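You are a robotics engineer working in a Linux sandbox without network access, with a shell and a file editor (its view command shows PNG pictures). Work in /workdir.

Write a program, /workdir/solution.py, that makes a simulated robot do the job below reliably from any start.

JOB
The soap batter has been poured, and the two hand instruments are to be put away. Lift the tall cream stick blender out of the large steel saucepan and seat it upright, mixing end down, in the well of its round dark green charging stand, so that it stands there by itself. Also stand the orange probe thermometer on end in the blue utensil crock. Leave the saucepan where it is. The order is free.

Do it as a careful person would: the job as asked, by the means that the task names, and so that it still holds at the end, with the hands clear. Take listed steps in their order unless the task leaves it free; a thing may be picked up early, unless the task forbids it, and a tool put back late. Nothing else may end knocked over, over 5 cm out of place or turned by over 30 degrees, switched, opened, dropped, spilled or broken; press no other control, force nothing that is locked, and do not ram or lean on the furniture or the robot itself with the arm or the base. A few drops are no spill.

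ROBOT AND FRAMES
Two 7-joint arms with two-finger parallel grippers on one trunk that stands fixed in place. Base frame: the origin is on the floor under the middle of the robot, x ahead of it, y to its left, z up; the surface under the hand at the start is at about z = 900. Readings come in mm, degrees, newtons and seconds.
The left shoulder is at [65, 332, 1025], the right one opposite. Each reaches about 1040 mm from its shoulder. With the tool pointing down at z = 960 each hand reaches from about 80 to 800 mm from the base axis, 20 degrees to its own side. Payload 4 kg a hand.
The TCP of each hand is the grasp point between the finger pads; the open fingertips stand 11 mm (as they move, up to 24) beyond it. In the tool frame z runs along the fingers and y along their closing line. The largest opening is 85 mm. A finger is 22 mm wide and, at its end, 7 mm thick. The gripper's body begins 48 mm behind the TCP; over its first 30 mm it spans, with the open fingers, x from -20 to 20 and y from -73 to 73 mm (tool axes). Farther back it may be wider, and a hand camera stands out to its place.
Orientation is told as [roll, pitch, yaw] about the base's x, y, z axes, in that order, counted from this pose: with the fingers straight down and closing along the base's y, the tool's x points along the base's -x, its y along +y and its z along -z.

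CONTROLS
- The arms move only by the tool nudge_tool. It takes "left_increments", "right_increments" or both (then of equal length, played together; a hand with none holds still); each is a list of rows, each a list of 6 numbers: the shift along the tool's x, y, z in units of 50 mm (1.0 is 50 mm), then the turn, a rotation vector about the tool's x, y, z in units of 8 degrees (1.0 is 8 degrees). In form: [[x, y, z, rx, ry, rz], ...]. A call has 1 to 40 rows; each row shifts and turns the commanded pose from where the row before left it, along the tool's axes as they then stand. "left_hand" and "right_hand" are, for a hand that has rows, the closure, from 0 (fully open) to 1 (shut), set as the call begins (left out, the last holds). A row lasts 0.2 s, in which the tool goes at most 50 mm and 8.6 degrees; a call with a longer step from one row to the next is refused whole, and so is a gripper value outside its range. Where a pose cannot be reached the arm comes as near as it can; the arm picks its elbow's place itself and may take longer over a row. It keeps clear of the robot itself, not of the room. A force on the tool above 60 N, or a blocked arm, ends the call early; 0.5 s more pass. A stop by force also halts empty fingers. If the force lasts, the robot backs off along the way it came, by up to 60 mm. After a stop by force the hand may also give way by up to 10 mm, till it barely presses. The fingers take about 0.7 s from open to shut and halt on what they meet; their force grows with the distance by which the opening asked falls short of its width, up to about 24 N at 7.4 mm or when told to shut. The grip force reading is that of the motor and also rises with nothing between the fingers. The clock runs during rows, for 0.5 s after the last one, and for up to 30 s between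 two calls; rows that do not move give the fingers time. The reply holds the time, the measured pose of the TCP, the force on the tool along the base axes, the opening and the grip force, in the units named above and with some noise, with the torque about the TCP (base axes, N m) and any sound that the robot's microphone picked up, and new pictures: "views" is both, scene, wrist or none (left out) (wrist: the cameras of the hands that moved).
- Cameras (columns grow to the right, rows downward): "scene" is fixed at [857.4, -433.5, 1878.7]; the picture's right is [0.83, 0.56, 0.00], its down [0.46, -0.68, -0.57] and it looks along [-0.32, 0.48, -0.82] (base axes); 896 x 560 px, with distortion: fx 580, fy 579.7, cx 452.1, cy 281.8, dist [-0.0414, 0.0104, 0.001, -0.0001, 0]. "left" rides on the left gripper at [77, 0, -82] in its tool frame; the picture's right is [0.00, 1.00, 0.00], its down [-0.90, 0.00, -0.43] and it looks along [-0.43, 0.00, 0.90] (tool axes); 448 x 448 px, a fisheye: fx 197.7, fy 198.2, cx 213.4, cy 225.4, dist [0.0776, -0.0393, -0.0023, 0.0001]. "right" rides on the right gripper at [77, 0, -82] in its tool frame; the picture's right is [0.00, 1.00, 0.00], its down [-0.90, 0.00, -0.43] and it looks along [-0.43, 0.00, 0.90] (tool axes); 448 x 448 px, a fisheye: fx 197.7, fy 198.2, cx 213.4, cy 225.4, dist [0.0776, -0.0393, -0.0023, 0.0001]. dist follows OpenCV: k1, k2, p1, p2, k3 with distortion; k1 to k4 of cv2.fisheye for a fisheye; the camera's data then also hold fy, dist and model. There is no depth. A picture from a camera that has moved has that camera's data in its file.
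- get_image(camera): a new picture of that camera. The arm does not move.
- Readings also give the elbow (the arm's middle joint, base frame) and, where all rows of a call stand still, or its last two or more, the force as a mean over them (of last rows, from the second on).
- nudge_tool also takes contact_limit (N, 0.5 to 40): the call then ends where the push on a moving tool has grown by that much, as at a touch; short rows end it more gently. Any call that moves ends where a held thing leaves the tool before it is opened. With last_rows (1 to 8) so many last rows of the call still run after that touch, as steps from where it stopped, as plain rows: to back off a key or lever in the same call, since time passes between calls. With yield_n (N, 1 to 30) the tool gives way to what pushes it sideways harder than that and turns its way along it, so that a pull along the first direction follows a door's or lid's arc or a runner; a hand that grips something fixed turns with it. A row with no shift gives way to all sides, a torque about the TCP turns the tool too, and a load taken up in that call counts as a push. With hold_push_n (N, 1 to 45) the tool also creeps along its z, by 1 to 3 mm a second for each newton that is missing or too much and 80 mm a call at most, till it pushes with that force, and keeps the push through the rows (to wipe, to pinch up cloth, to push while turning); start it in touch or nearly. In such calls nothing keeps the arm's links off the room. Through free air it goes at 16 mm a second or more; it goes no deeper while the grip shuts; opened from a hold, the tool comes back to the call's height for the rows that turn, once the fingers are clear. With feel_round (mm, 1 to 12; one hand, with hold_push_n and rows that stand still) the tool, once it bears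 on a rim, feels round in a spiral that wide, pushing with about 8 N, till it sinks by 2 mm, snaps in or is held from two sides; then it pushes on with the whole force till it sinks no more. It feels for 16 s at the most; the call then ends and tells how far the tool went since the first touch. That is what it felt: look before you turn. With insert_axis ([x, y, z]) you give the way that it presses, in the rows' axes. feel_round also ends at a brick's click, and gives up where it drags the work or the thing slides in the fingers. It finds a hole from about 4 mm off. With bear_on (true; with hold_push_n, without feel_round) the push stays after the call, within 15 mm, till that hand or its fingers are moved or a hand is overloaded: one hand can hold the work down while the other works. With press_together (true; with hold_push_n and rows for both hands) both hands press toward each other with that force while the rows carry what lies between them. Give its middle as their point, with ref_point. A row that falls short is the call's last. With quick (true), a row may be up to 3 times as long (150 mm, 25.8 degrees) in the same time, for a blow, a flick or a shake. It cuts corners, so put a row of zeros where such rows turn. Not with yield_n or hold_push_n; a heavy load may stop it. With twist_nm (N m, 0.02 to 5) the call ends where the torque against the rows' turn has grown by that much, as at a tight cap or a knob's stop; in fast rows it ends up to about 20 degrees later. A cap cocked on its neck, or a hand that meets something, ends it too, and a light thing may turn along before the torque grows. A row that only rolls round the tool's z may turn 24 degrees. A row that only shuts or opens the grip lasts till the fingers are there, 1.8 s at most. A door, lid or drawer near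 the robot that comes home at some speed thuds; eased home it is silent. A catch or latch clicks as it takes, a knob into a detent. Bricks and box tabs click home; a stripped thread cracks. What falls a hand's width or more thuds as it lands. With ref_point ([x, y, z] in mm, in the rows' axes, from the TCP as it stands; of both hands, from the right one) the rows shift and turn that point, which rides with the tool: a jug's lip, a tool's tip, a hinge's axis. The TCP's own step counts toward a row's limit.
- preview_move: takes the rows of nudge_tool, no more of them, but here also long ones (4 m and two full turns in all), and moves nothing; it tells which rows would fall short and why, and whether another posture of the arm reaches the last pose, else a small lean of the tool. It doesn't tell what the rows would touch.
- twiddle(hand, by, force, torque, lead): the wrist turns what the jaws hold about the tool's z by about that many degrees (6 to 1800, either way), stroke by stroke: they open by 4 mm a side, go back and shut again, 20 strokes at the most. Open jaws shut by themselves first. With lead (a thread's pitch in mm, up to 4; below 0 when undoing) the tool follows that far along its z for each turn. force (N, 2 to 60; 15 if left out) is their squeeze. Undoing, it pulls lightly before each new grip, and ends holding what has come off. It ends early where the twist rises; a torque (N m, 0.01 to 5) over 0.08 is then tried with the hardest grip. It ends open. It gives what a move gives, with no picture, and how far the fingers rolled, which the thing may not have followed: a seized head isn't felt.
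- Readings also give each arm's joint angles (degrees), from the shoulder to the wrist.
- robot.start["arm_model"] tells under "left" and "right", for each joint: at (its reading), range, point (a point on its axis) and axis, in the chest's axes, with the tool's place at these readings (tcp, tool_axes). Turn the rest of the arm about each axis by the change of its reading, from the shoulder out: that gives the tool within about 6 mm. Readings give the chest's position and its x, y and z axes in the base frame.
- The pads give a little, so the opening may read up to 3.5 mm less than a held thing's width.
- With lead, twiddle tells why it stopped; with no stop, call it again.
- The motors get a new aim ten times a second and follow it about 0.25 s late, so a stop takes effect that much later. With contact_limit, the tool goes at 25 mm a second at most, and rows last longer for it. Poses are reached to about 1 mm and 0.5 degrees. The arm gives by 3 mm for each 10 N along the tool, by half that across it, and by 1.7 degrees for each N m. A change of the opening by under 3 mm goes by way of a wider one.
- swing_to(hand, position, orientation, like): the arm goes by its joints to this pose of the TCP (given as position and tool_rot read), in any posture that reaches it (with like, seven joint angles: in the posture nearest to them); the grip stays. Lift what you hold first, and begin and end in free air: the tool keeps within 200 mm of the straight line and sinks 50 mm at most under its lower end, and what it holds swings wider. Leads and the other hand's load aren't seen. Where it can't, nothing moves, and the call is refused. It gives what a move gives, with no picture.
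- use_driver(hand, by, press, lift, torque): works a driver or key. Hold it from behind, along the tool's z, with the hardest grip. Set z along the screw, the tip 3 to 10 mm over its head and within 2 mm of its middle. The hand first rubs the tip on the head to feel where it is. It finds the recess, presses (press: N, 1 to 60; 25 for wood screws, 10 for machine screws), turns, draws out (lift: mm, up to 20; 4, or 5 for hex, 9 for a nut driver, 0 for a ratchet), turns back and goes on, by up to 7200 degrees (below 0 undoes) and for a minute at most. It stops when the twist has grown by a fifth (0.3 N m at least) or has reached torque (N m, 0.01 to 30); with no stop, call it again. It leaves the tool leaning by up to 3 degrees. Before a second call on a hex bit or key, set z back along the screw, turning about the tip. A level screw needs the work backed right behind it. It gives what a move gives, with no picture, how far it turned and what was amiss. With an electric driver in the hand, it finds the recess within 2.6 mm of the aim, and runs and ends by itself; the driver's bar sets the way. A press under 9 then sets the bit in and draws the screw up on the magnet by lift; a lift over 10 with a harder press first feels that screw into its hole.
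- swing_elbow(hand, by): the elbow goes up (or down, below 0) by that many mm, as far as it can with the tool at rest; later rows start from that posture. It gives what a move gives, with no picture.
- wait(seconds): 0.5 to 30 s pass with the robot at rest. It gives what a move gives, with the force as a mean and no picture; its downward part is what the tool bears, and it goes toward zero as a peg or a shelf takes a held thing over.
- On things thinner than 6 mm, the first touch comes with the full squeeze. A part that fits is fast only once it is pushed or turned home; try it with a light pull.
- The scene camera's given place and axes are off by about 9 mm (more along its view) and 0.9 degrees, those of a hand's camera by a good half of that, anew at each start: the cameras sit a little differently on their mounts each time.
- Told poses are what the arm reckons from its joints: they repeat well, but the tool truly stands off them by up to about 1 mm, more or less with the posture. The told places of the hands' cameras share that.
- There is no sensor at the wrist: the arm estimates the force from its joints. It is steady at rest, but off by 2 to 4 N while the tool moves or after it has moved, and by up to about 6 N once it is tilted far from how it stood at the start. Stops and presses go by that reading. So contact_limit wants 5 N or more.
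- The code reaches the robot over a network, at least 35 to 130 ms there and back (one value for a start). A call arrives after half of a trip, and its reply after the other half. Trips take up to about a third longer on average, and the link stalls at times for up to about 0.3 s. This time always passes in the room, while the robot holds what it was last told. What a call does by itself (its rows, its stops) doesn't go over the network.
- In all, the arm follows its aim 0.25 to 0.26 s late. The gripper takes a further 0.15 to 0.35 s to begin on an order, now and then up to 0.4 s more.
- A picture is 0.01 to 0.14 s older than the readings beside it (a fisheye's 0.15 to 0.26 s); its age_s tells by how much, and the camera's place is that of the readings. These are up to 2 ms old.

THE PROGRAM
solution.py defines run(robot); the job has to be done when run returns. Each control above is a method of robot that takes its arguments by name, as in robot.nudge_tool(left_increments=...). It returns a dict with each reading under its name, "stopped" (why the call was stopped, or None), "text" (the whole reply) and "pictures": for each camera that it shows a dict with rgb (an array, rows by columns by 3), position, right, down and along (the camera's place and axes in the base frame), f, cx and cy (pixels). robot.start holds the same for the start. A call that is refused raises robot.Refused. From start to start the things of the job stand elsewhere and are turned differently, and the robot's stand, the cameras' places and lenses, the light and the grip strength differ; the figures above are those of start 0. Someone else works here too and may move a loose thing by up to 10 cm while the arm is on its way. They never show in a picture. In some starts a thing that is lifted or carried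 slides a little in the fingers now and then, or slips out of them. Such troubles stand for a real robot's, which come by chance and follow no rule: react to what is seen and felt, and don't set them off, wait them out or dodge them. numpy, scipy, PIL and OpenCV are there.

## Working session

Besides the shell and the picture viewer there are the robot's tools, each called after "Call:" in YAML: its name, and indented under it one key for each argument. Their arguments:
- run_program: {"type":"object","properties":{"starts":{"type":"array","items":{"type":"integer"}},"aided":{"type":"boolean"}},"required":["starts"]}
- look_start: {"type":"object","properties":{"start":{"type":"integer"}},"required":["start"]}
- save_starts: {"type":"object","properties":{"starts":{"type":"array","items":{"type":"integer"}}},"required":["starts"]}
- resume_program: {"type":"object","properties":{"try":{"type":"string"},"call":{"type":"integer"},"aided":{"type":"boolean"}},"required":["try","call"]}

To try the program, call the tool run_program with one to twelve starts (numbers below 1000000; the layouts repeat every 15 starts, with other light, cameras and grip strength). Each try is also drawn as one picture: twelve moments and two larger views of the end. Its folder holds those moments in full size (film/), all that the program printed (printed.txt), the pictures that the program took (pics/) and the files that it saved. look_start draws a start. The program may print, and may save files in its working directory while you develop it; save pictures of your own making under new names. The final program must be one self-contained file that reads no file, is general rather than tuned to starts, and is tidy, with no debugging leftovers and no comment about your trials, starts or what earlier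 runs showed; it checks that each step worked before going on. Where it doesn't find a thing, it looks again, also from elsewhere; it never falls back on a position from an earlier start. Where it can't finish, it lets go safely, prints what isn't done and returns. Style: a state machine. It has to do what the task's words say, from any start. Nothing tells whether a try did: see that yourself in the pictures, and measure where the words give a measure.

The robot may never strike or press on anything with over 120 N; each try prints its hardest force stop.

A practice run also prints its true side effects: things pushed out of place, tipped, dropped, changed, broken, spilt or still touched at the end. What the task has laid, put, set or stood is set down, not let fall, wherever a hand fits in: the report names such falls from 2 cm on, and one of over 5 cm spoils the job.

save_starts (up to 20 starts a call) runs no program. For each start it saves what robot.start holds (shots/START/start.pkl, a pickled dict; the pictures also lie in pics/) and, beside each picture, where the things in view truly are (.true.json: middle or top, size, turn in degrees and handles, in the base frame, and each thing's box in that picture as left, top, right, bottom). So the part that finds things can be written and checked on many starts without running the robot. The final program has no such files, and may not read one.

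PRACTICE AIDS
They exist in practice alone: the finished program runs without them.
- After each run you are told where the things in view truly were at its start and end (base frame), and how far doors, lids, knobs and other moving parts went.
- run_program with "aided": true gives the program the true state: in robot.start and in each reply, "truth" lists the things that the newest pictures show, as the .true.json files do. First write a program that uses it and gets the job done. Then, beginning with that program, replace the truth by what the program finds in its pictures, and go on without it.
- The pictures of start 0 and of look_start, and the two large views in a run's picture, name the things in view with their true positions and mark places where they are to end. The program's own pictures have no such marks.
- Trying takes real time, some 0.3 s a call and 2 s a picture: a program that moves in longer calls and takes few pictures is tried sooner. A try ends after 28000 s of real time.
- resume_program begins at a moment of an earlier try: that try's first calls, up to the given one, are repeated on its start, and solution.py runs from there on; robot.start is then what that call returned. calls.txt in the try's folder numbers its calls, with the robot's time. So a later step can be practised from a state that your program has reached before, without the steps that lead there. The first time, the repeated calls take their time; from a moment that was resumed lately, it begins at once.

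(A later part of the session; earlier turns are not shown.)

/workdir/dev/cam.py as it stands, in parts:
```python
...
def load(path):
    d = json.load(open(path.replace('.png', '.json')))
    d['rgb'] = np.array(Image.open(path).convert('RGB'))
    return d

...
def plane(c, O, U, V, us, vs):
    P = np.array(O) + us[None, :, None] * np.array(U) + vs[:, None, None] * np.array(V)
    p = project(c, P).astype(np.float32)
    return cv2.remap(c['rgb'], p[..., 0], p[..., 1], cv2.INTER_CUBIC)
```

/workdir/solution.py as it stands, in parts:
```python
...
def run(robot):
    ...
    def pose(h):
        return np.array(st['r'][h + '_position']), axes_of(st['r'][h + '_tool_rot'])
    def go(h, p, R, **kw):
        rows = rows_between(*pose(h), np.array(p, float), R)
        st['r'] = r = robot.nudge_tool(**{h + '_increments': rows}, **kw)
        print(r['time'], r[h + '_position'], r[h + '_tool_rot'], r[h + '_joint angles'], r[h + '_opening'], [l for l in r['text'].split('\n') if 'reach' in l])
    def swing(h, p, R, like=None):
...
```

View /workdir/pics/a.png

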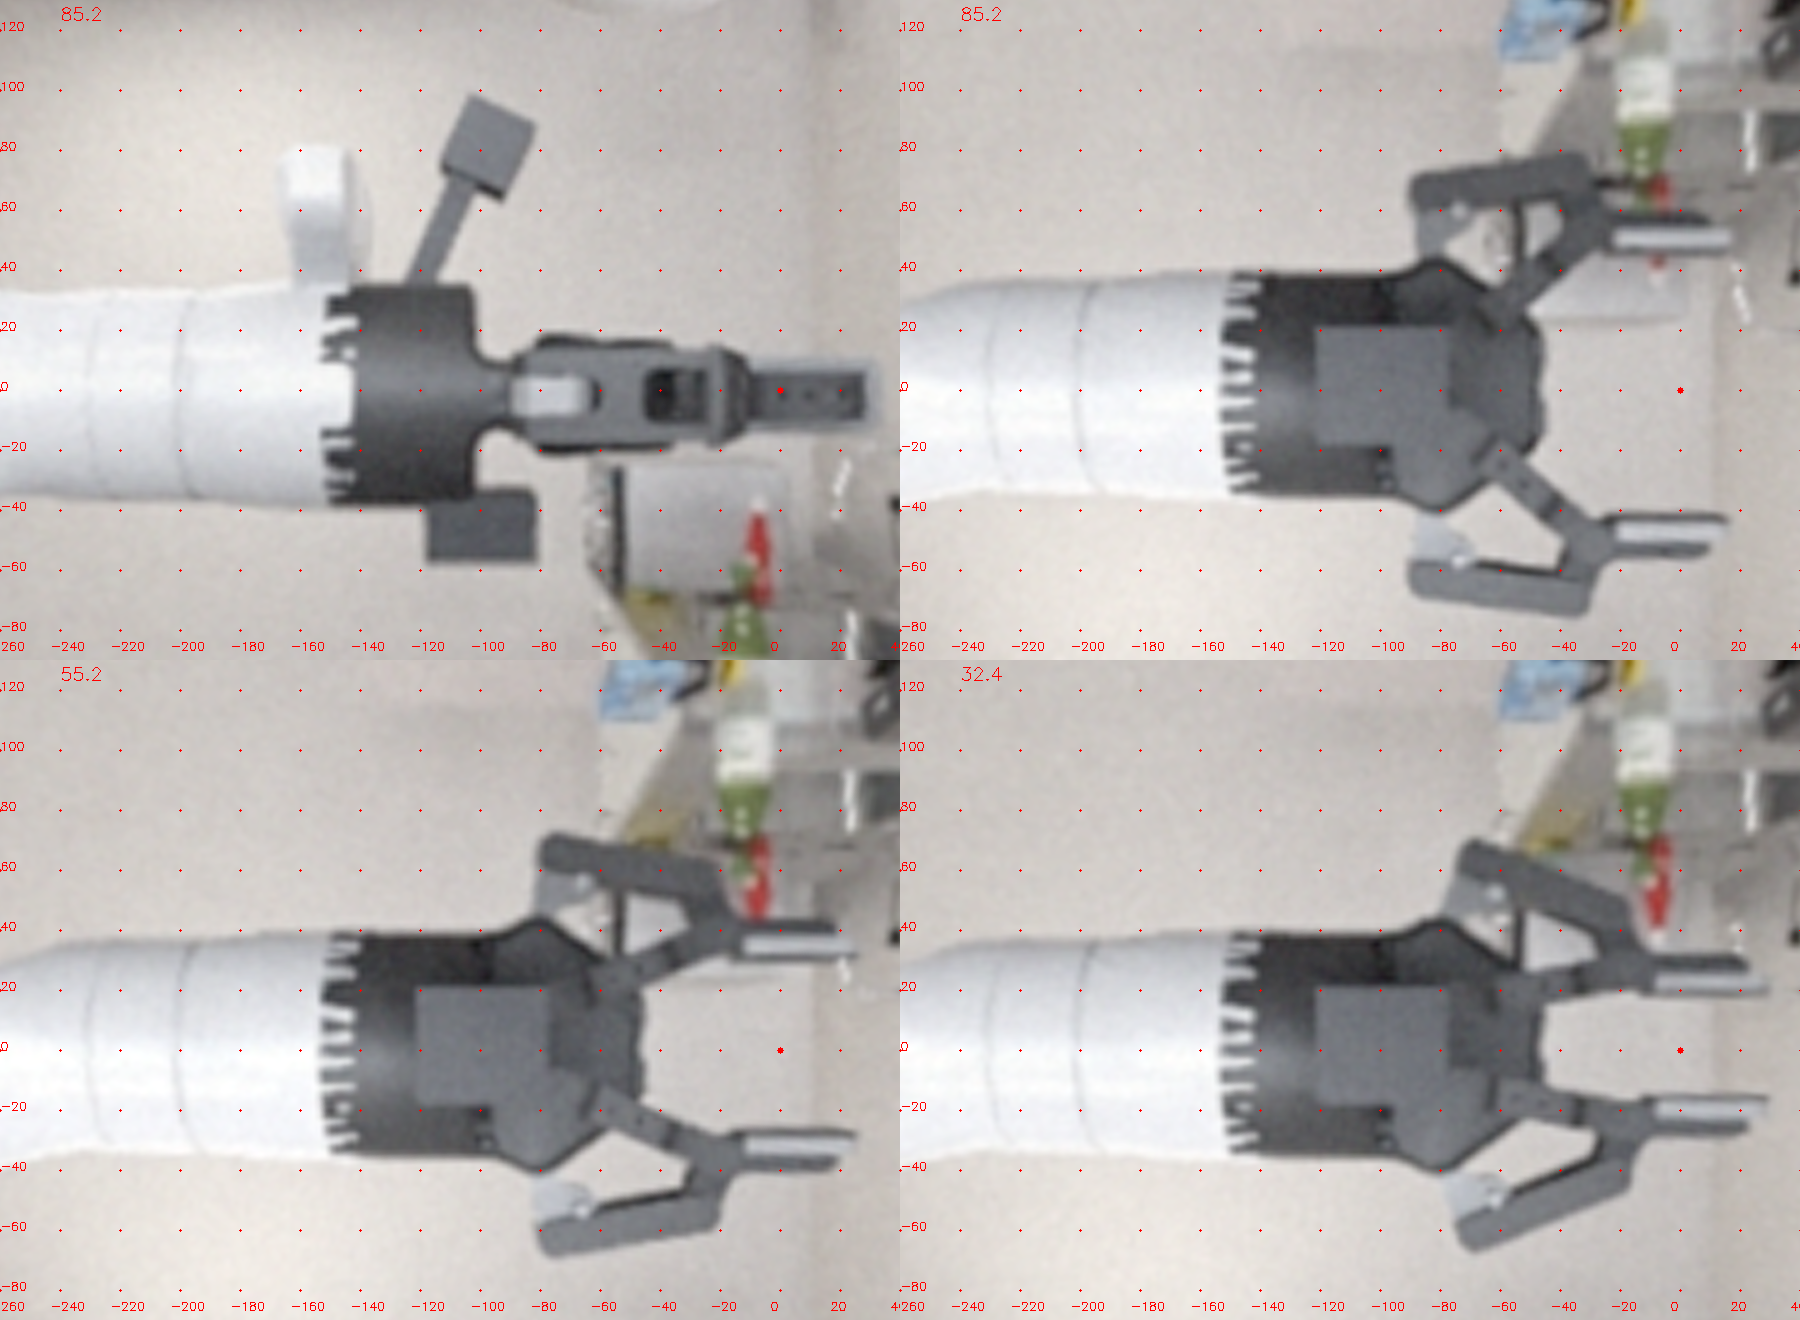

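View /workdir/pics/b.png

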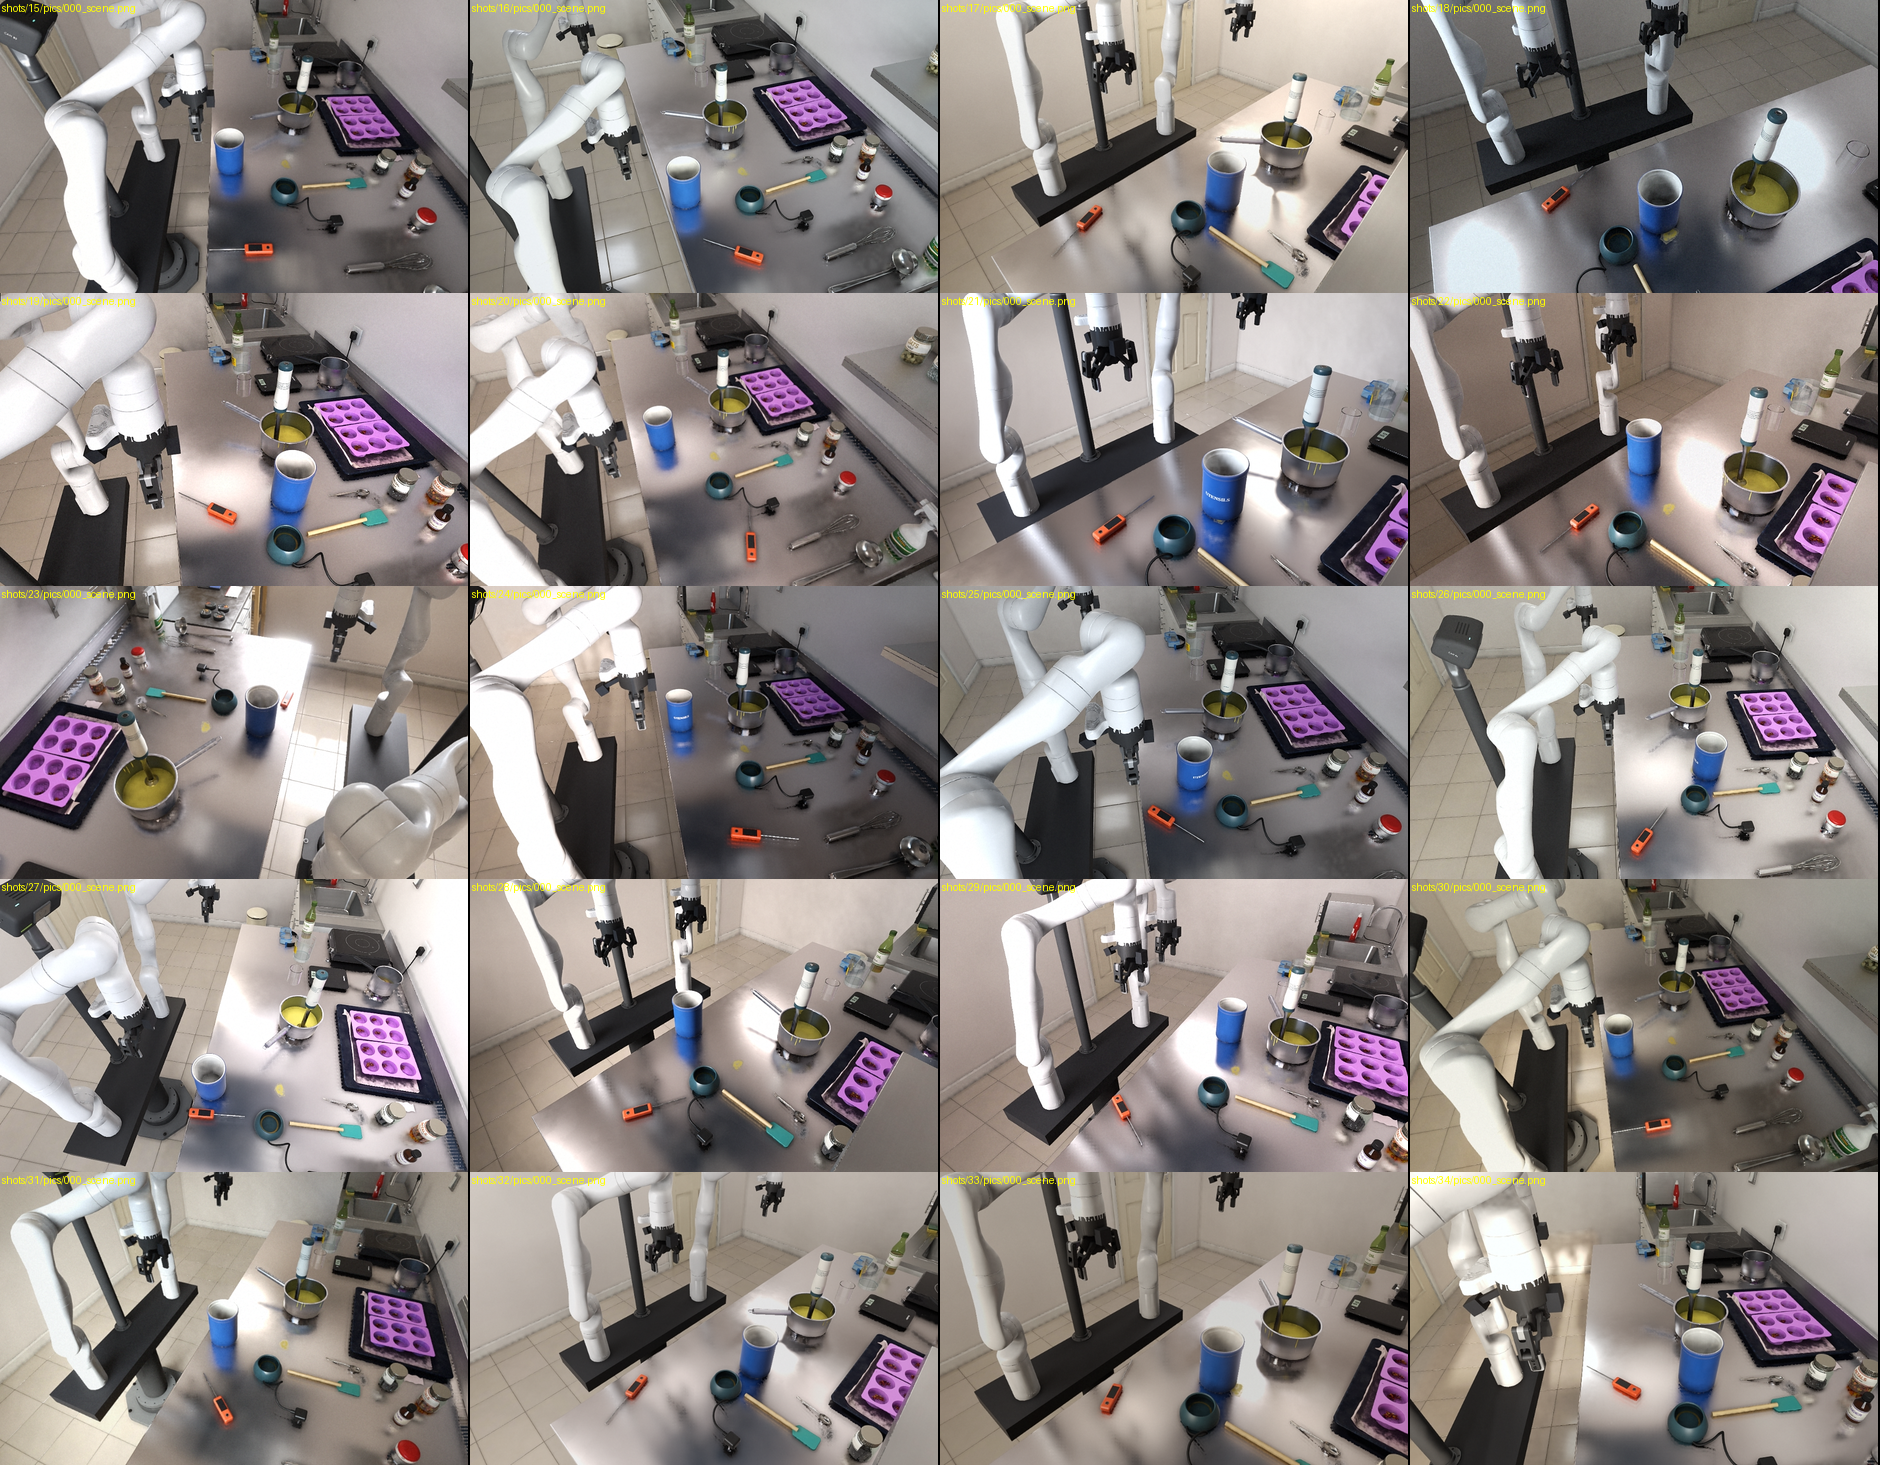

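```bash
cd /workdir/dev; cat > p1_geom.py <<'EOF'
"""Puts the thermometer into the utensil crock and the stick blender into its stand."""
import itertools
import warnings
from collections import namedtuple

import cv2
import numpy as np
from scipy.optimize import least_squares
from scipy.spatial.transform import Rotation

HANDS = ('right', 'left')
UP = np.array([0.0, 0.0, 1.0])
TOOL_DOWN = np.diag([-1.0, 1.0, -1.0])

# Sizes in mm.
COUNTER = 900.0
STAND_RADIUS, STAND_HEIGHT, WELL_RADIUS, WELL_FLOOR = 56.0, 40.0, 39.0, 15.0
CROCK_RADIUS, CROCK_HEIGHT, CROCK_FLOOR = 61.0, 160.0, 8.0
PAN_HEIGHT, PAN_FLOOR = 126.0, 5.0
BLENDER_HEIGHT, BLENDER_GRIP, BLENDER_WIDTH = 361.0, 290.0, 44.0
CASE_LENGTH, CASE_WIDTH, CASE_THICKNESS, PROBE_LENGTH = 97.0, 32.0, 18.0, 116.0


# ---------------------------------------------------------------- geometry

class Pose(namedtuple('Pose', 'p R')):
    """A place p and axes R (as columns) in the base frame."""

    def __matmul__(self, other):
        return Pose(self.p + self.R @ other.p, self.R @ other.R)

    def inverse(self):
        return Pose(-self.R.T @ self.p, self.R.T)

    def at(self, points):
        return self.p + np.asarray(points, float) @ self.R.T

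    def shifted(self, by):
        return Pose(self.p + by, self.R)

    def backed(self, mm):
        return self.shifted(-mm * self.R[:, 2])


def unit(v):
    v = np.asarray(v, float)
    return v / np.maximum(np.linalg.norm(v, axis=-1, keepdims=True), 1e-9)


def turn(axis, degrees):
    return Rotation.from_rotvec(unit(axis) * np.radians(degrees)).as_matrix()


def heading(degrees):
    return np.array([np.cos(np.radians(degrees)), np.sin(np.radians(degrees)), 0.0])


def bearing(v):
    return float(np.degrees(np.arctan2(v[1], v[0])))


def angle_between(a, b):
    return float(np.degrees(np.arccos(np.clip(unit(a) @ unit(b), -1, 1))))


def axes_from(z, x):
    """Axes with this z, whose x is as near to the given x as can be."""
    z = unit(z)
    x = unit(x - z * np.dot(x, z))
    return np.column_stack([x, np.cross(z, x), z])


def facing(azimuth, dip):
    """Tool axes that point along azimuth, dip degrees under level, with the camera on top."""
    return axes_from(heading(azimuth), UP) @ turn([0, 1, 0], dip)


def rotvec(a, b):
    """The turn from axes a to axes b, in degrees about a's axes."""
    return Rotation.from_matrix(a.T @ b).as_rotvec(degrees=True)


def blend(a, b, t):
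    step = Rotation.from_rotvec(rotvec(a.R, b.R) * t, degrees=True).as_matrix()
    return Pose(a.p + (b.p - a.p) * t, a.R @ step)


def line(*corners):
    """Closely spaced poses along straight lines through the corners."""
    poses = [corners[0]]
    for a, b in zip(corners, corners[1:]):
        count = int(max(np.linalg.norm(b.p - a.p) / 20, np.linalg.norm(rotvec(a.R, b.R)) / 6)) + 1
        poses += [blend(a, b, (i + 1) / count) for i in range(count)]
    return poses


def rows_along(poses, mm, degrees):
    """Rows for nudge_tool that follow the poses, mm or degrees a row, starting and ending softly."""
    steps = [max(np.linalg.norm(b.p - a.p) / mm, np.linalg.norm(rotvec(a.R, b.R)) / degrees, 1e-6)
             for a, b in zip(poses, poses[1:])]
    marks = np.concatenate([[0], np.cumsum(steps)])
    count = int(marks[-1]) + 3
    speed = np.minimum(np.minimum(np.arange(count) + 1, count - np.arange(count)) / 3, 1)
    rows, last = [], poses[0]
    for mark in np.cumsum(speed) / speed.sum() * marks[-1]:
        i = min(np.searchsorted(marks, mark, 'right') - 1, len(steps) - 1)
        pose = blend(poses[i], poses[i + 1], (mark - marks[i]) / steps[i])
        rows.append([*map(float, last.R.T @ (pose.p - last.p) / 50), *map(float, rotvec(last.R, pose.R) / 8)])
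        last = pose
    return rows
EOF
cat > p2_kin.py <<'EOF'


# ---------------------------------------------------------------- arms and the room they need

def hand_balls(opening):
    """Balls (x, y, z, radius) in the tool frame that cover the hand, its camera and the wrist."""
    tip = np.interp(opening, [0, 32, 55, 85], [24, 22.5, 19.5, 11])
    balls = [(0, 0, -z, 41) for z in (115, 160, 205, 250)]
    balls += [(0, 0, -310, 56), (80, 0, -97, 24), (-42, 0, -100, 25)]
    for side in (-1, 1):
        balls += [(0, 20 * side, -68, 21), (60, 25 * side, -155, 25)]
        for x in (-6, 6):
            balls += [(x, side * (opening / 2 + 5), tip - z, 5) for z in (5, 25)]
            balls += [(x, side * ((1 - t) * (opening / 2 + 22) + t * 60), (1 - t) * (tip - 43) - t * 76, 9)
                      for t in (0, 0.5, 1)]
    return np.array(balls, float)


def balls_at(pose, balls):
    return np.column_stack([pose.at(balls[:, :3]), balls[:, 3]])


def gap(balls, posts, others=None):
    """The least distance of the balls from upright posts (x, y, radius, top) and from other balls."""
    balls = balls.reshape(-1, 4)
    least = np.inf
    for x, y, radius, top in posts:
        out = np.hypot(balls[:, 0] - x, balls[:, 1] - y) - radius
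        over = balls[:, 2] - top
        apart = np.hypot(np.maximum(out, 0), np.maximum(over, 0)) + np.minimum(np.maximum(out, over), 0)
        least = min(least, (apart - balls[:, 3]).min())
    if others is not None:
        apart = np.linalg.norm(balls[:, None, :3] - others[:, :3], axis=-1)
        least = min(least, (apart - balls[:, None, 3] - others[:, 3]).min())
    return least


class Arm:
    """The kinematics of one arm. Postures are rows of seven joint angles in degrees."""

    def __init__(self, model, chest):
        self.zero = np.array(model['at'])
        self.low, self.high = np.array(model['range']).T
        self.points = chest.at(model['point'])
        self.axes = unit(np.array(model['axis']) @ chest.R.T)
        tool = np.array(model['tool_axes'])
        self.tool = chest @ Pose(np.array(model['tcp']), axes_from(tool[2], tool[0]))
        self.shoulder = self.points[1]

    def chain(self, q):
        """For each posture: the joints' points and axes, and the tool's place and axes."""
        R, shift = np.tile(np.eye(3), (len(q), 1, 1)), np.zeros((len(q), 3))
        points, axes = [], []
        for point, axis, angle in zip(self.points, self.axes, np.radians(q - self.zero).T):
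            points.append(R @ point + shift)
            axes.append(R @ axis)
            R = R @ Rotation.from_rotvec(np.outer(angle, axis)).as_matrix()
            shift = points[-1] - R @ point
        return np.stack(points, 1), np.stack(axes, 1), R @ self.tool.p + shift, R @ self.tool.R

    def poses(self, q):
        return [Pose(p, R) for p, R in zip(*self.chain(q)[2:])]

    def balls(self, q, carried):
        """For each posture: the balls of the arm's links and those that ride with the tool."""
        points, _, p, R = self.chain(q)
        links = [points[:, a] + (points[:, b] - points[:, a]) * t
                 for a, b in ((1, 3), (3, 5)) for t in (0.25, 0.5, 0.75, 1)]
        centres = np.concatenate([np.stack(links, 1), p[:, None] + carried[:, :3] @ R.transpose(0, 2, 1)], 1)
        radii = np.concatenate([np.full(len(links), 55.0), carried[:, 3]])
        return np.concatenate([centres, np.tile(radii, (len(q), 1))[..., None]], -1)

    def solve(self, goals, q, rounds, easy=0.0):
        """Leads each posture to its goal; easy draws the elbow into the arm's upright plane."""
        places, turns = np.array([g.p for g in goals]), np.array([g.R for g in goals])
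        q = np.array(q, float)
        for i in range(rounds):
            points, axes, p, R = self.chain(q)
            error = np.hstack([(places - p) / 300, Rotation.from_matrix(turns @ R.transpose(0, 2, 1)).as_rotvec()])
            J = np.concatenate([np.cross(axes, p[:, None] - points) / 300, axes], -1)
            pull = np.zeros_like(q)
            if i < rounds - 4:
                pull[:, 2] = -easy * np.radians(q[:, 2])
                pull += 2 * easy * np.radians(np.clip(q, self.low + 20, self.high - 20) - q)
            rest = error - np.einsum('nij,ni->nj', J, pull)
            weights = np.linalg.solve(J.transpose(0, 2, 1) @ J + 2e-3 * np.eye(6), rest[..., None])
            step = np.degrees((J @ weights)[..., 0] + pull)
            step /= np.maximum(np.abs(step).max(1, keepdims=True) / 25, 1)
            q = np.clip(q + step, self.low, self.high)
        return q, np.linalg.norm(error, axis=1) < 0.01

    def strain(self, q):
        """A cost that grows near the joints' ends and with an elbow or forearm that is turned out."""
        room = np.minimum(q - self.low, self.high - q)
        cost = (np.maximum(22 - room, 0) ** 2).sum(-1) / 100 + (q[..., 2] / 50) ** 2 + (q[..., 4] / 110) ** 2
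        cost += np.exp(-(q[..., 5] / 25) ** 2) * (q[..., 4] / 40) ** 2
        return np.where(room.min(-1) < 4, np.inf, cost)

    def postures(self, goals):
        """For each goal the easiest posture that reaches it, and its strain (infinite if there is none)."""
        wrists = [(0, 70, -110), (0, 70, 0), (0, 70, 110), (0, -30, 0), (50, -50, -50), (-50, -50, 50)]
        seeds = []
        for goal in goals:
            swing = bearing(goal.backed(310).p - self.shoulder) * np.sign(self.axes[0, 2])
            seeds += [(swing, 20, 0, 80, *wrist) for wrist in wrists]
        q, reached = self.solve([goal for goal in goals for _ in wrists], seeds, 30, easy=0.3)
        cost = np.where(reached, self.strain(q), np.inf).reshape(len(goals), -1)
        return q.reshape(len(goals), -1, 7)[np.arange(len(goals)), cost.argmin(1)], cost.min(1)

    def follow(self, q, poses):
        """The postures in which the arm would follow the poses from q, or None if it can't."""
        track = [np.asarray(q, float)]
        for pose in poses[1:]:
            q, reached = self.solve([pose], track[-1:], 4)
            if not reached[0] or np.abs(q[0] - track[-1]).max() > 25:
                return None
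            track.append(q[0])
        return np.array(track)
EOF
cat > t_kin.py <<'EOF'
import pickle, json, time
exec(open('p1_geom.py').read()); exec(open('p2_kin.py').read())
np.set_printoptions(precision=1, suppress=True, linewidth=200)
st = pickle.load(open('../shots/0/start.pkl', 'rb'))
chest = Pose(np.array(st['chest position']), np.array(st['chest axes']).T)
arms = {h: Arm(st['arm_model'][h], chest) for h in HANDS}
print(arms['left'].poses(np.array([[2.9, 23.3, 8.3, 113.1, 2.1, -46.4, -4.7]])))
print(arms['right'].poses(np.array([[38.9, 30.9, 40.1, 89.8, 74.6, -75.3, -68.6]])))
# mimic test
A = arms['right']; q = np.array(st['right_joint angles']); p0 = A.poses(q[None])[0]
t=time.time(); tr = A.follow(q, line(p0, Pose(np.array([481, 72, 1150.]), TOOL_DOWN))); print(None if tr is None else tr[-1], time.time()-t)
A = arms['left']; q = np.array([4.3, -0.7, 8.3, 128.8, 2.0, -37.9, -1.3]); p0 = A.poses(q[None])[0]
tr = A.follow(q, line(p0, Pose(np.array([752, 369, 1185.]), p0.R))); print(tr[-1], 'real [2.9, 23.3, 8.3, 113.1, 2.1, -46.4, -4.7]')
t = time.time()
goals = [Pose(np.array([675, -107, 1205.]), facing(a, 8)) for a in range(-90, 30, 15)]
q, c = A.postures(goals); print(time.time() - t); print(np.column_stack([q, c]))
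EOF
python3 t_kin.py
```

```text
[Pose(p=array([ 753. ,  368.3, 1184.5]), R=array([[-0. ,  0.1,  1. ],
       [-0. , -1. ,  0.1],
       [ 1. , -0. ,  0. ]]))]
[Pose(p=array([ 612.3,   71.4, 1200.9]), R=array([[ 0.1,  1. ,  0.3],
       [ 0.2, -0.3,  0.9],
       [ 1. ,  0. , -0.2]]))]
[ 43.   45.8  -3.3  17.7   2.7 116.6 135.9] 0.028249025344848633
[  2.9  23.    8.9 113.1   3.5 -45.8  -5.8] real [2.9, 23.3, 8.3, 113.1, 2.1, -46.4, -4.7]
0.03161501884460449
[[ 11.9  53.    0.   58.5  78.1 -82.1 -66.8   0.5]
 [ 15.   43.3   0.7  79.2  65.9 -70.5 -51.3   0.4]
 [ 20.7  36.5   0.7  93.1  46.8 -60.4 -34.8   0.2]
 [ 28.7  32.7  -0.2 100.9  20.  -53.6 -14.4   0. ]
 [ 39.   32.2   0.2 101.9 -11.1 -52.7   7.9   0. ]
 [ 48.1  35.2  -0.   96.  -39.8 -57.8  29.1   0.1]
 [ 54.   41.2  -1.1  83.8 -61.  -67.5  46.9   0.3]
 [ 58.1  50.   -0.2  65.2 -75.2 -78.6  62.2   0.5]]
```

```bash
cd /workdir/dev; cat > p4_body.py <<'EOF'


# ---------------------------------------------------------------- moving

class Trouble(Exception):
    """A step could not be done as planned."""


class Body:
    """The robot's controls, its latest readings, and moves that keep clear of what is known."""

    def __init__(self, robot):
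        self.robot = robot
        self.now = robot.start
        chest = Pose(np.array(self.now['chest position']), np.array(self.now['chest axes']).T)
        self.arms = {hand: Arm(self.now['arm_model'][hand], chest) for hand in HANDS}
        self.loads = {hand: np.zeros((0, 4)) for hand in HANDS}

    def pose(self, hand):
        R = Rotation.from_euler('xyz', self.now[hand + '_tool_rot'], degrees=True).as_matrix()
        return Pose(np.array(self.now[hand + '_position']), R @ TOOL_DOWN)

    def joints(self, hand):
        return np.array(self.now[hand + '_joint angles'])

    def opening(self, hand):
        return self.now[hand + '_opening']

    def force(self, hand):
        return np.array(self.now[hand + '_contact_force'])

    def carried(self, hand):
        return np.vstack([hand_balls(self.opening(hand)), self.loads[hand]])

    def balls(self, hand):
        return self.arms[hand].balls(self.joints(hand)[None], self.carried(hand))[0]

    def rest(self):
        self.now = self.robot.wait(seconds=0.5)

    def set_fingers(self, hand, opening):
        self.now = self.robot.nudge_tool(**{hand + '_increments': [[0.0] * 6] * 5,
                                            hand + '_hand': float(np.clip(1 - opening / 85, 0, 1))})

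    def reaches(self, hand, poses):
        rows = rows_along(poses, 40, 8)
        if len(rows) > 40:
            rows = rows_along(poses, len(rows) * 1.2, len(rows) * 0.24)
        return 'fall short' not in self.robot.preview_move(**{hand + '_increments': rows})['text']

    def play(self, hand, poses, mm=35.0, degrees=7.5, **stops):
        """Follows the poses; tells whether the move ran to its end."""
        rows = rows_along(poses, mm, degrees)
        for i in range(0, len(rows), 40):
            self.now = self.robot.nudge_tool(**{hand + '_increments': rows[i:i + 40]}, **stops)
            if self.now['stopped']:
                return False
        return True

    def glide(self, hand, *corners, **options):
        return self.play(hand, line(self.pose(hand), *corners), **options)

    def is_at(self, hand, goal, mm=6.0):
        pose = self.pose(hand)
        return np.linalg.norm(pose.p - goal.p) < mm and np.linalg.norm(rotvec(pose.R, goal.R)) < 3

    def routes(self, hand, goal, posture, posts):
        """Ways to the goal, best first: straight up, over an arch in joint space, straight down."""
        arm, start, carried = self.arms[hand], self.pose(hand), self.carried(hand)
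        others = self.balls(other(hand))

        def risers(pose, q):
            base = min(gap(arm.balls(q[None], carried), posts), 8) - 3
            for rise in (0, 60, 130, 200):
                poses = line(pose, pose.shifted(rise * UP))
                track = arm.follow(q, poses)
                if track is None or (rise and gap(arm.balls(track, carried), posts) < base):
                    return
                yield rise, poses, track[-1]

        found = []
        ends = itertools.product(risers(start, self.joints(hand)), risers(goal, posture))
        for ((up, first, a), (down, last, b)), arch in itertools.product(ends, (0, 1, 2, 3)):
            t = np.linspace(0, 1, int(np.abs(b - a).max() / 4) + 4 + 6 * arch)[:, None]
            track = a + (b - a) * t + np.sin(np.pi * t) * arch * np.array([0, -8, 0, -3, 0, 0, 0])
            balls = arm.balls(np.clip(track, arm.low, arm.high), carried)
            room = min(gap(balls, posts + [COUNTER_POST]), gap(balls[::2], [], others) - 10)
            if room > 3:
                cost = (up + down) / 30 + arch * 1.5 + max(30 - room, 0)
                found.append((cost, first + arm.poses(track[1:-1]) + last[::-1]))
        return [poses for _, poses in sorted(found, key=lambda item: item[0])]

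    def travel(self, hand, goal, posts, posture=None, **options):
        """Takes the hand through free air to the goal."""
        if posture is None:
            (posture,), (strain,) = self.arms[hand].postures([goal])
            if np.isinf(strain):
                raise Trouble('a pose is out of reach')
        for poses in self.routes(hand, goal, posture, posts)[:6]:
            if self.reaches(hand, poses):
                if self.play(hand, poses, **options) and self.is_at(hand, goal):
                    return
                raise Trouble('the %s arm did not get to its goal' % hand)
        raise Trouble('no clear way for the %s arm' % hand)


COUNTER_POST = (0.0, 0.0, 5000.0, COUNTER)


def other(hand):
    return HANDS[1 - HANDS.index(hand)]


# ---------------------------------------------------------------- choosing grips

# The thermometer's frame lies in the middle of its case, x toward the probe, z out of its upper face.
TIP = np.array([CASE_LENGTH / 2 + PROBE_LENGTH, 0, 0])
THERMOMETER_BALLS = np.array([(x, 0, 0, 17) for x in (-34, -11, 11, 34)] + [(x, 0, 0, 3) for x in range(60, 170, 21)], float)
CASE_OPENING = 54.0
Plan = namedtuple('Plan', 'cost hand pose posture')


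def thermometer_grip(thermometer, lean, side, roll):
    """The tool's pose for a pinch of the lying case, leaning toward the probe, camera on either side."""
    along = unit(thermometer.R[:, 0] * [1, 1, 0])
    R = turn(along, roll) @ turn(np.cross(along, UP), lean) @ axes_from(-UP, side * along)
    p = thermometer.p - 16 * along - 15 * R[:, 2]
    tips = [np.array([x, y, z]) @ R.T for x in (-11, 11) for y, z in ((-23, 22.5), (23, 22.5), (-34, 19.5), (34, 19.5))]
    p[2] = COUNTER + 2.5 - min(tip[2] for tip in tips)
    return Pose(p, R)


def thermometer_in_crock(crock, azimuth, lean):
    """The thermometer standing on its tip, its back leaning toward azimuth, just short of the rim."""
    R = facing(azimuth, lean) @ np.diag([-1.0, 1.0, -1.0])
    foot = 38 - (CROCK_HEIGHT - CROCK_FLOOR) * np.tan(np.radians(lean))
    tip = np.array([*crock, COUNTER + CROCK_FLOOR]) + foot * heading(azimuth)
    return Pose(tip - R @ TIP, R)


def crowding(pose, opening, posts):
    """A cost that grows as the hand at this pose comes near the posts."""
    room = gap(balls_at(pose, hand_balls(opening)), posts)
    return (max(22 - room, 0) / 10) ** 2 if room > 1 else np.inf


def release_plans(body, hand, held, crock, posts):
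    """Poses in which the hand may stand the thermometer in the crock; held is its pose in the tool frame."""
    arm = body.arms[hand]
    choices = [(lean, thermometer_in_crock(crock, azimuth, lean) @ held.inverse())
               for lean in (15, 26) for azimuth in range(0, 360, 20)]
    choices = [(crowding(pose, CASE_OPENING, posts) + (lean > 15) * 1.5, pose) for lean, pose in choices]
    choices = [(cost, pose) for cost, pose in choices if np.isfinite(cost)]
    if not choices:
        return []
    above = [pose.shifted(CROCK_HOVER * UP) for _, pose in choices]
    high, strain = arm.postures(above)
    low, reached = arm.solve([pose for _, pose in choices], high, 12)
    strain = strain + np.where(reached, arm.strain(low), np.inf)
    return [Plan(cost + s, hand, pose, q) for (cost, pose), s, q in zip(choices, strain, high) if np.isfinite(s)]


CROCK_HOVER = CROCK_HEIGHT - CROCK_FLOOR + 32
CASE_HOVER = 85.0


def thermometer_plans(body, thermometer, crock, posts):
    """Grips on the lying thermometer from which the crock can be reached too, best first."""
    plans = []
    for hand, side, lean in itertools.product(HANDS, (-1, 1), range(-20, 41, 10)):
        arm, rolls = body.arms[hand], (0, -10, 10)
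        grips = [thermometer_grip(thermometer, lean, side, roll) for roll in rolls]
        if balls_at(grips[0], hand_balls(CASE_OPENING)[:7])[:, 2:] .dot([1, -1]).min() < COUNTER + 12:
            continue
        high, strain = arm.postures([grip.shifted(CASE_HOVER * UP) for grip in grips])
        low, reached = arm.solve(grips, high, 10)
        strain = strain + np.where(reached, arm.strain(low), np.inf)
        if np.isinf(strain).all():
            continue
        releases = release_plans(body, hand, grips[0].inverse() @ thermometer, crock, posts)
        for roll, grip, q, cost in zip(rolls, grips, high, strain):
            cost += crowding(grip, CASE_OPENING, posts) + abs(roll) / 8 + ((lean - 20) / 25) ** 2
            cost += min((r.cost + effort(q, r.posture) for r in releases), default=np.inf)
            cost += effort(body.joints(hand), q) / 2
            if np.isfinite(cost):
                plans.append(Plan(cost, hand, grip, q))
    return sorted(plans, key=lambda plan: plan.cost)


def effort(a, b):
    return float(np.abs(a - b).sum()) / 300


# The blender's frame lies in the middle of its foot, z along its axis.
BLENDER_BALLS = np.array([(0, 0, 12, 33)] + [(0, 0, z, 12) for z in range(50, 180, 25)]
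                         + [(0, 0, z, 26) for z in range(200, 350, 28)], float)
BLENDER_HOVER = 110.0


def blender_grip(blender, azimuth, dip):
    R = facing(azimuth, dip)
    return Pose(blender.at([0, 0, BLENDER_GRIP]) - 4 * R[:, 2], R)
EOF
cat > t_plan.py <<'EOF'
import pickle, json, time, sys
for f in ('p1_geom.py', 'p2_kin.py', 'p4_body.py'): exec(open(f).read())
np.set_printoptions(precision=0, suppress=True, linewidth=200)
class Fake: pass
for s in range(15):
    st = pickle.load(open(f'../shots/{s}/start.pkl', 'rb')); T = {t['name']: t for t in json.load(open(f'../shots/{s}/pics/000_scene.true.json'))['things']}
    r = Fake(); r.start = st; body = Body(r)
    t = T['probe thermometer']; a = -heading(t['yaw'])
    th = Pose(np.array(t['centre']) - a * 58, axes_from(UP, a)); c = T['utensil crock']['centre'][:2]; b = T['cordless stick blender']['centre']; sd = T["blender's charging stand"]['centre']
    posts = [(*c, 62, 1060), (*b[:2], 33, 1270), (*b[:2], 135, 1030), (*sd[:2], 56, 940)]
    t0 = time.time(); plans = thermometer_plans(body, th, c, posts); dt = time.time() - t0
    p = plans[0]; rel = sorted(release_plans(body, p.hand, p.pose.inverse() @ th, c, posts), key=lambda r: r.cost + effort(p.posture, r.posture))[0]
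    print(s, len(plans), round(dt, 1), p.hand, round(p.cost, 2), 'lean %.0f side %.0f roll %.0f' % (np.degrees(np.arcsin(p.pose.R[:, 2] @ a)), np.sign(p.pose.R[:, 0] @ a), np.degrees(np.arcsin(p.pose.R[2, 1]))), p.posture, rel.posture, 'gap %.0f %.0f' % (gap(balls_at(p.pose, hand_balls(54)), posts), gap(balls_at(rel.pose, hand_balls(54)), posts)))
EOF
python3 t_plan.py
```

```text
0 24 1.4 right 4.05 lean 10 side -1 roll 0 [ 4. 36. -0. 63. -1. 91. -6.] [ 10.  13.  -0. 116.  73. -78. -49.] gap 138 11
1 14 1.2 right 5.17 lean 0 side -1 roll 0 [ -0.  49.   0.  38.  -0.  93. -40.] [ -5.  28.  -0. 105.  76. -96. -47.] gap 127 11
2 56 2.1 right 2.89 lean 10 side -1 roll 0 [  3.  11.   0. 101.  11.  65. 101.] [ 35.  13.   0. 115. -20. -46.  16.] gap 188 11
3 48 2.0 right 3.38 lean 20 side 1 roll -0 [ -2.  21.  -0.  91. -18.  78. 122.] [  7.  15.   1. 101.  77. -56. 118.] gap 147 10
4 55 2.0 left 2.89 lean 10 side -1 roll 0 [29. 40.  0. 55.  2. 95. 11.] [ 16.  14.  -0. 115.   5. -44.  -4.] gap 58 11
5 36 1.8 right 3.73 lean 10 side -1 roll -0 [ -10.   45.   -0.   45.  -10.   87. -102.] [ 38.  13.  -0. 116.  29. -48. -22.] gap 197 11
6 46 1.9 right 3.38 lean 20 side -1 roll 0 [ -2.  20.  -0.  91. -21.  72. -76.] [ 29.   7.  -0. 112.  26. -25. -23.] gap 91 10
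7 59 1.9 right 3.41 lean 30 side -1 roll -0 [33. 37.  0. 67. 26. 91. 58.] [  7.  29.  -0.  69. -75.  90.  98.] gap 23 11
8 26 2.3 left 4.44 lean 10 side 1 roll -0 [49. 55. -1. 26. -7. 93. 48.] [  6.  23.   1. 100.  77. -81. 125.] gap 23 11
9 42 1.8 right 3.16 lean 20 side -1 roll -0 [  4.  21.  -0.  90.  10.  51. 151.] [ 43.  15.  -4. 101.  32. -24. -28.] gap 143 10
10 68 2.5 right 3.1 lean 30 side -1 roll 0 [60. 28.  0. 84. 30. 78. 68.] [ 45.   1.   4. 107. -11.  -3.  11.] gap 79 11
11 48 1.8 right 3.28 lean 10 side -1 roll -0 [   1.    9.    0.  105.   -9.   60. -126.] [ 18.  23.   0. 101.  33. -44. -27.] gap 202 11
12 33 2.1 left 4.39 lean 40 side 1 roll -0 [ 73.  50.   1.  48.  40.  76. -86.] [ 15.  26.  -0.  65. -65.  85. -92.] gap 16 11
13 34 1.4 right 3.84 lean 30 side 1 roll -0 [-24.  39.  -0.  65. -31.  77.  95.] [81. 21.  0. 82. 73. 97. 75.] gap 197 11
14 57 1.9 right 2.87 lean 10 side -1 roll 0 [ 10.   3.  -0. 111.   8.  58. 136.] [ 53.  23.   1. 101. -19. -40.  15.] gap 219 11
```

```bash
cd /workdir/dev; df -h /workdir | tail -1; python3 - <<'EOF'
s=open('p4_body.py').read()
s=s.replace("cost += effort(body.joints(hand), q) / 2","cost += effort(body.joints(hand), q) / 2 + 1.5 * (hand == 'left')")
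s+='''

def blender_plans(body, blender, stand, posts):
    """Pairs of the tool's poses at the blender and at the stand, best first."""
    arm = body.arms['left']
    seated = Pose(np.array([*stand, COUNTER + WELL_FLOOR]), np.eye(3))
    plans = []
    for dip in (4, 14):
        best = []
        for place in (blender, seated):
            straight = bearing(place.p - arm.shoulder)
            grips = [blender_grip(place, straight + off, dip) for off in range(-45, 46, 15)]
            q, cost = arm.postures(grips)
            for moved in ([g.backed(BLENDER_HOVER) for g in grips], [g.shifted(170 * UP) for g in grips]):
                near, reached = arm.solve(moved, q, 12)
                cost = cost + np.where(reached, arm.strain(near), np.inf)
            for i, grip in enumerate(grips):
                cost[i] += max(crowding(grip.backed(mm), 85, posts) for mm in (0, BLENDER_HOVER))
            best.append((cost.min(), grips[cost.argmin()]))
        plans.append((best[0][0] + best[1][0] + dip / 30, best[0][1], best[1][1]))
    return [plan[1:] for plan in sorted(plans, key=lambda plan: plan[0]) if np.isfinite(plan[0])]


def carry_routes(body, goal, posts):
    """Upright ways for the held blender to the goal, best first: up, across, down."""
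    arm, start, carried = body.arms['left'], body.pose('left'), body.carried('left')
    others = body.balls('right')
    across = np.cross(UP, unit(goal.p - start.p))
    found = []
    for rise, bow in itertools.product((0, 50, 100), (0, 70, -70, 140, -140)):
        top = max(start.p[2], goal.p[2]) + rise
        a, b = (pose.shifted((top - pose.p[2]) * UP) for pose in (start, goal))
        over = [blend(a, b, t).shifted(bow * np.sin(np.pi * t) * across) for t in np.linspace(0, 1, 9)]
        poses = line(start, *over, goal)
        track = arm.follow(body.joints('left'), poses)
        if track is not None:
            balls = arm.balls(track, carried)
            room = min(gap(balls, posts), gap(balls[::2], [], others))
            if room > 5:
                found.append((rise / 25 + abs(bow) / 40 + max(35 - room, 0) / 2 + arm.strain(track).max(), poses))
    return [poses for _, poses in sorted(found, key=lambda item: item[0])]


CAMERA = np.array([77.0, 0.0, -82.0])


def viewpoint(eye, azimuth, dip):
    R = facing(azimuth, dip)
    return Pose(eye - R @ CAMERA, R)


def watch_plans(body, hand, place, azimuth, posts, screens):
    """Poses from which the hand's camera sees an upright blender at this place, looking along about azimuth."""
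    foot = np.array([*place, COUNTER + STAND_HEIGHT])
    choices = []
    for off, reach, (height, dip) in itertools.product(range(-60, 61, 15), (320, 400), ((240, -3), (330, 10))):
        eye = foot - reach * heading(azimuth + off) + height * UP
        pose = viewpoint(eye, azimuth + off, dip)
        sight = np.column_stack([np.linspace(foot, eye, 20), np.full(20, 40.0)])
        room = gap(balls_at(pose, hand_balls(85)), posts + [COUNTER_POST])
        if room > 30:
            hidden = max(-gap(sight, screens), 0) / 10
            choices.append(((off / 35) ** 2 + reach / 200 + height / 300 + hidden, pose))
    q, strain = body.arms[hand].postures([pose for _, pose in choices])
    plans = [Plan(cost + s, hand, pose, posture) for (cost, pose), s, posture in zip(choices, strain, q)]
    return sorted((plan for plan in plans if np.isfinite(plan.cost)), key=lambda plan: plan.cost)
'''
open('p4_body.py','w').write(s)
EOF
cat > aided_job.py <<'EOF'


import pickle
np.set_printoptions(precision=1, suppress=True, linewidth=200)
PARK = {'left': Pose(np.array([480.0, 600.0, 1340.0]), facing(25, 25)), 'right': Pose(np.array([480.0, -560.0, 1340.0]), facing(-25, 25))}


def run(robot):
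    log = []
    try:
        job(robot, log)
    finally:
        pickle.dump(log, open('log.pkl', 'wb'))


def job(robot, log):
    body = Body(robot)
    T = {}
    def note(r, tag):
        for t in r['truth']: T[t['name']] = t
        for name, pic in r['pictures'].items():
            log.append(dict(tag=tag, name=name, pic={k: v for k, v in pic.items() if k != 'rgb'}, truth=r['truth'], now={k: v for k, v in body.now.items() if k not in ('pictures', 'truth', 'text')}))
    def look(tag, *cams):
        body.rest()
        for c in cams: note(robot.get_image(camera=c), tag)
        t, b = T['probe thermometer'], T['cordless stick blender']
        print(tag, 't=%.0f' % body.now['time'], 'TH', t['centre'], t['yaw'], t['tilt'], t['foot_top_z'], 'BL', b['centre'], b['tilt'], b['foot_top_z'], 'open', body.opening('left'), body.opening('right'))
    note(robot.start, 'start')
    xy = lambda n: np.array(T[n]['centre'][:2])
    crock = lambda: xy('utensil crock')
    stand = lambda: xy("blender's charging stand")
    def blender():
        t = T['cordless stick blender']
        return Pose(np.array([*t['centre'][:2], t['foot_top_z'][0]]), np.eye(3))
    def thermo():
        t = T['probe thermometer']; a = -heading(t['yaw'])
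        return Pose(np.array(t['centre']) - a * 58, axes_from(UP, a))
    pan = blender().p[:2]
    low = lambda top=1060: [(*crock(), 62 if top == 1060 else 72, top), (*pan, 135, 1030), (*stand(), 56, 940)]
    posts = lambda top=1060: low(top) + [(*blender().p[:2], 33, 1270)]
    plan = thermometer_plans(body, thermo(), crock(), posts())[0]
    hand = plan.hand
    body.travel(other(hand), PARK[other(hand)], posts())
    print('park', body.joints(other(hand)))
    look('park', other(hand))
    for _ in range(3):
        seen = thermo()
        plan = [p for p in thermometer_plans(body, seen, crock(), posts()) if p.hand == hand][0]
        body.set_fingers(hand, CASE_OPENING)
        body.travel(hand, plan.pose.shifted(CASE_HOVER * UP), posts(), plan.posture)
        print('hover', hand, body.joints(hand), plan.posture)
        look('th_hover', hand, 'scene')
        if np.linalg.norm(thermo().p - seen.p) > 3: print('MOVED'); continue
        body.glide(hand, plan.pose.shifted(25 * UP))
        body.glide(hand, plan.pose, contact_limit=10)
        look('th_at', hand)
        if np.linalg.norm(thermo().p - seen.p) > 3: print('MOVED late'); body.glide(hand, plan.pose.shifted(CASE_HOVER * UP)); continue
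        break
    print('stopped', body.now['stopped'], body.pose(hand).p - plan.pose.p, body.force(hand))
    body.set_fingers(hand, 0)
    print('grip', body.opening(hand), body.now[hand + '_gripper_force'], body.force(hand))
    held = body.pose(hand).inverse() @ thermo()
    body.glide(hand, body.pose(hand).shifted(40 * UP), mm=15)
    print('lift', body.now['stopped'])
    look('th_lift', hand)
    body.loads[hand] = balls_at(held, THERMOMETER_BALLS)
    for _ in range(3):
        c = crock()
        rel = sorted(release_plans(body, hand, held, c, posts()), key=lambda r: r.cost + effort(body.joints(hand), r.posture))[0]
        body.travel(hand, rel.pose.shifted(CROCK_HOVER * UP), posts(), rel.posture)
        print('over', body.joints(hand), rel.posture)
        look('th_over', hand, other(hand), 'scene')
        if np.linalg.norm(crock() - c) < 3: break
        print('CROCK MOVED')
    body.glide(hand, rel.pose.shifted(12 * UP))
    look('th_in', hand)
    f0 = body.force(hand)
    body.glide(hand, rel.pose.shifted(-5 * UP), mm=2, contact_limit=6)
    print('set', body.now['stopped'], body.pose(hand).p - rel.pose.p, body.force(hand) - f0)
    look('th_set', hand)
    body.set_fingers(hand, CASE_OPENING)
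    body.loads[hand] = np.zeros((0, 4))
    look('th_free', hand)
    body.glide(hand, body.pose(hand).backed(40), body.pose(hand).backed(80).shifted(60 * UP))
    look('th_done', hand, 'scene')
    body.set_fingers(hand, 85)

    grip, seat = blender_plans(body, blender(), stand(), low(1125))[0]
    if hand == 'left': body.travel('left', PARK['left'], posts(1125))
    w = watch_plans(body, 'right', stand(), bearing(seat.R[:, 2]) + 90, posts(1125), low(1125)[:1])[0]
    body.travel('right', w.pose, posts(1125), w.posture)
    print('watch', body.joints('right'), w.posture, w.pose.p, bearing(w.pose.R[:, 2]) - bearing(seat.R[:, 2]))
    look('watch', 'right')
    for _ in range(3):
        b = blender()
        grip, seat = blender_plans(body, b, stand(), low(1125))[0]
        body.travel('left', grip.backed(BLENDER_HOVER + 50).shifted(70 * UP), posts(1125))
        look('bl_far', 'left')
        body.glide('left', grip.backed(BLENDER_HOVER - 30))
        look('bl_hover', 'left')
        if np.linalg.norm(blender().p - b.p) < 3: break
        print('BLENDER MOVED')
    body.glide('left', grip, mm=20)
    print('at', body.joints('left'))
    look('bl_at', 'left')
    f0 = body.force('left')
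    body.set_fingers('left', 0)
    look('bl_grip', 'left')
    print('grip', body.opening('left'), body.now['left_gripper_force'], body.force('left') - f0)
    held = body.pose('left').inverse() @ blender()
    body.glide('left', body.pose('left').shifted(160 * UP), mm=20)
    print('lift', body.now['stopped'])
    look('bl_lift', 'left', 'scene')
    print('weight', body.force('left') - f0)
    body.loads['left'] = balls_at(held, BLENDER_BALLS)
    goal = Pose(np.array([*stand(), 915.0]), np.eye(3))
    seat = Pose(goal.p - seat.R @ held.p, seat.R)
    routes = carry_routes(body, seat.shifted(55 * UP), low(1125))
    print('routes', len(routes), body.reaches('left', routes[0]))
    body.play('left', routes[0], mm=25)
    print('carry', body.now['stopped'], body.joints('left'))
    look('bl_over', 'left', 'right', 'scene')
    f0 = body.force('left')
    body.glide('left', seat.shifted(-4 * UP), mm=3, contact_limit=8)
    print('seat', body.now['stopped'], body.pose('left').p - seat.p, body.force('left') - f0)
    look('bl_set', 'left', 'right')
    print('rest', body.pose('left').p - seat.p, body.force('left') - f0, body.now['left_ft_torque'])
    body.set_fingers('left', 85)
    body.loads['left'] = np.zeros((0, 4))
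    body.glide('left', body.pose('left').backed(BLENDER_HOVER), mm=20)
    look('bl_done', 'left', 'right', 'scene')
EOF
cat p1_geom.py p2_kin.py p4_body.py aided_job.py > ../solution.py; python3 t_plan.py | cut -c1-150 | sed -n '5p;9p;13p'
```

```text
/dev/vda        252G  1.6G   80G   2% /
4 55 1.7 right 3.11 lean 10 side -1 roll 0 [ 36.  49.  -0.  39. -10.  95. -77.] [ 25.  25.  -0.  98.  22. -40. -19.] gap 58 11
8 26 2.3 right 4.54 lean 10 side 1 roll -0 [  21.   22.    0.   87.    9.   77. -122.] [  69.   21.   -1.  105.  -86.  -93. -125.] gap 23 11
12 33 2.7 left 5.89 lean 40 side 1 roll -0 [ 73.  50.   1.  48.  40.  76. -86.] [ 15.  26.  -0.  65. -65.  85. -92.] gap 16 11
```

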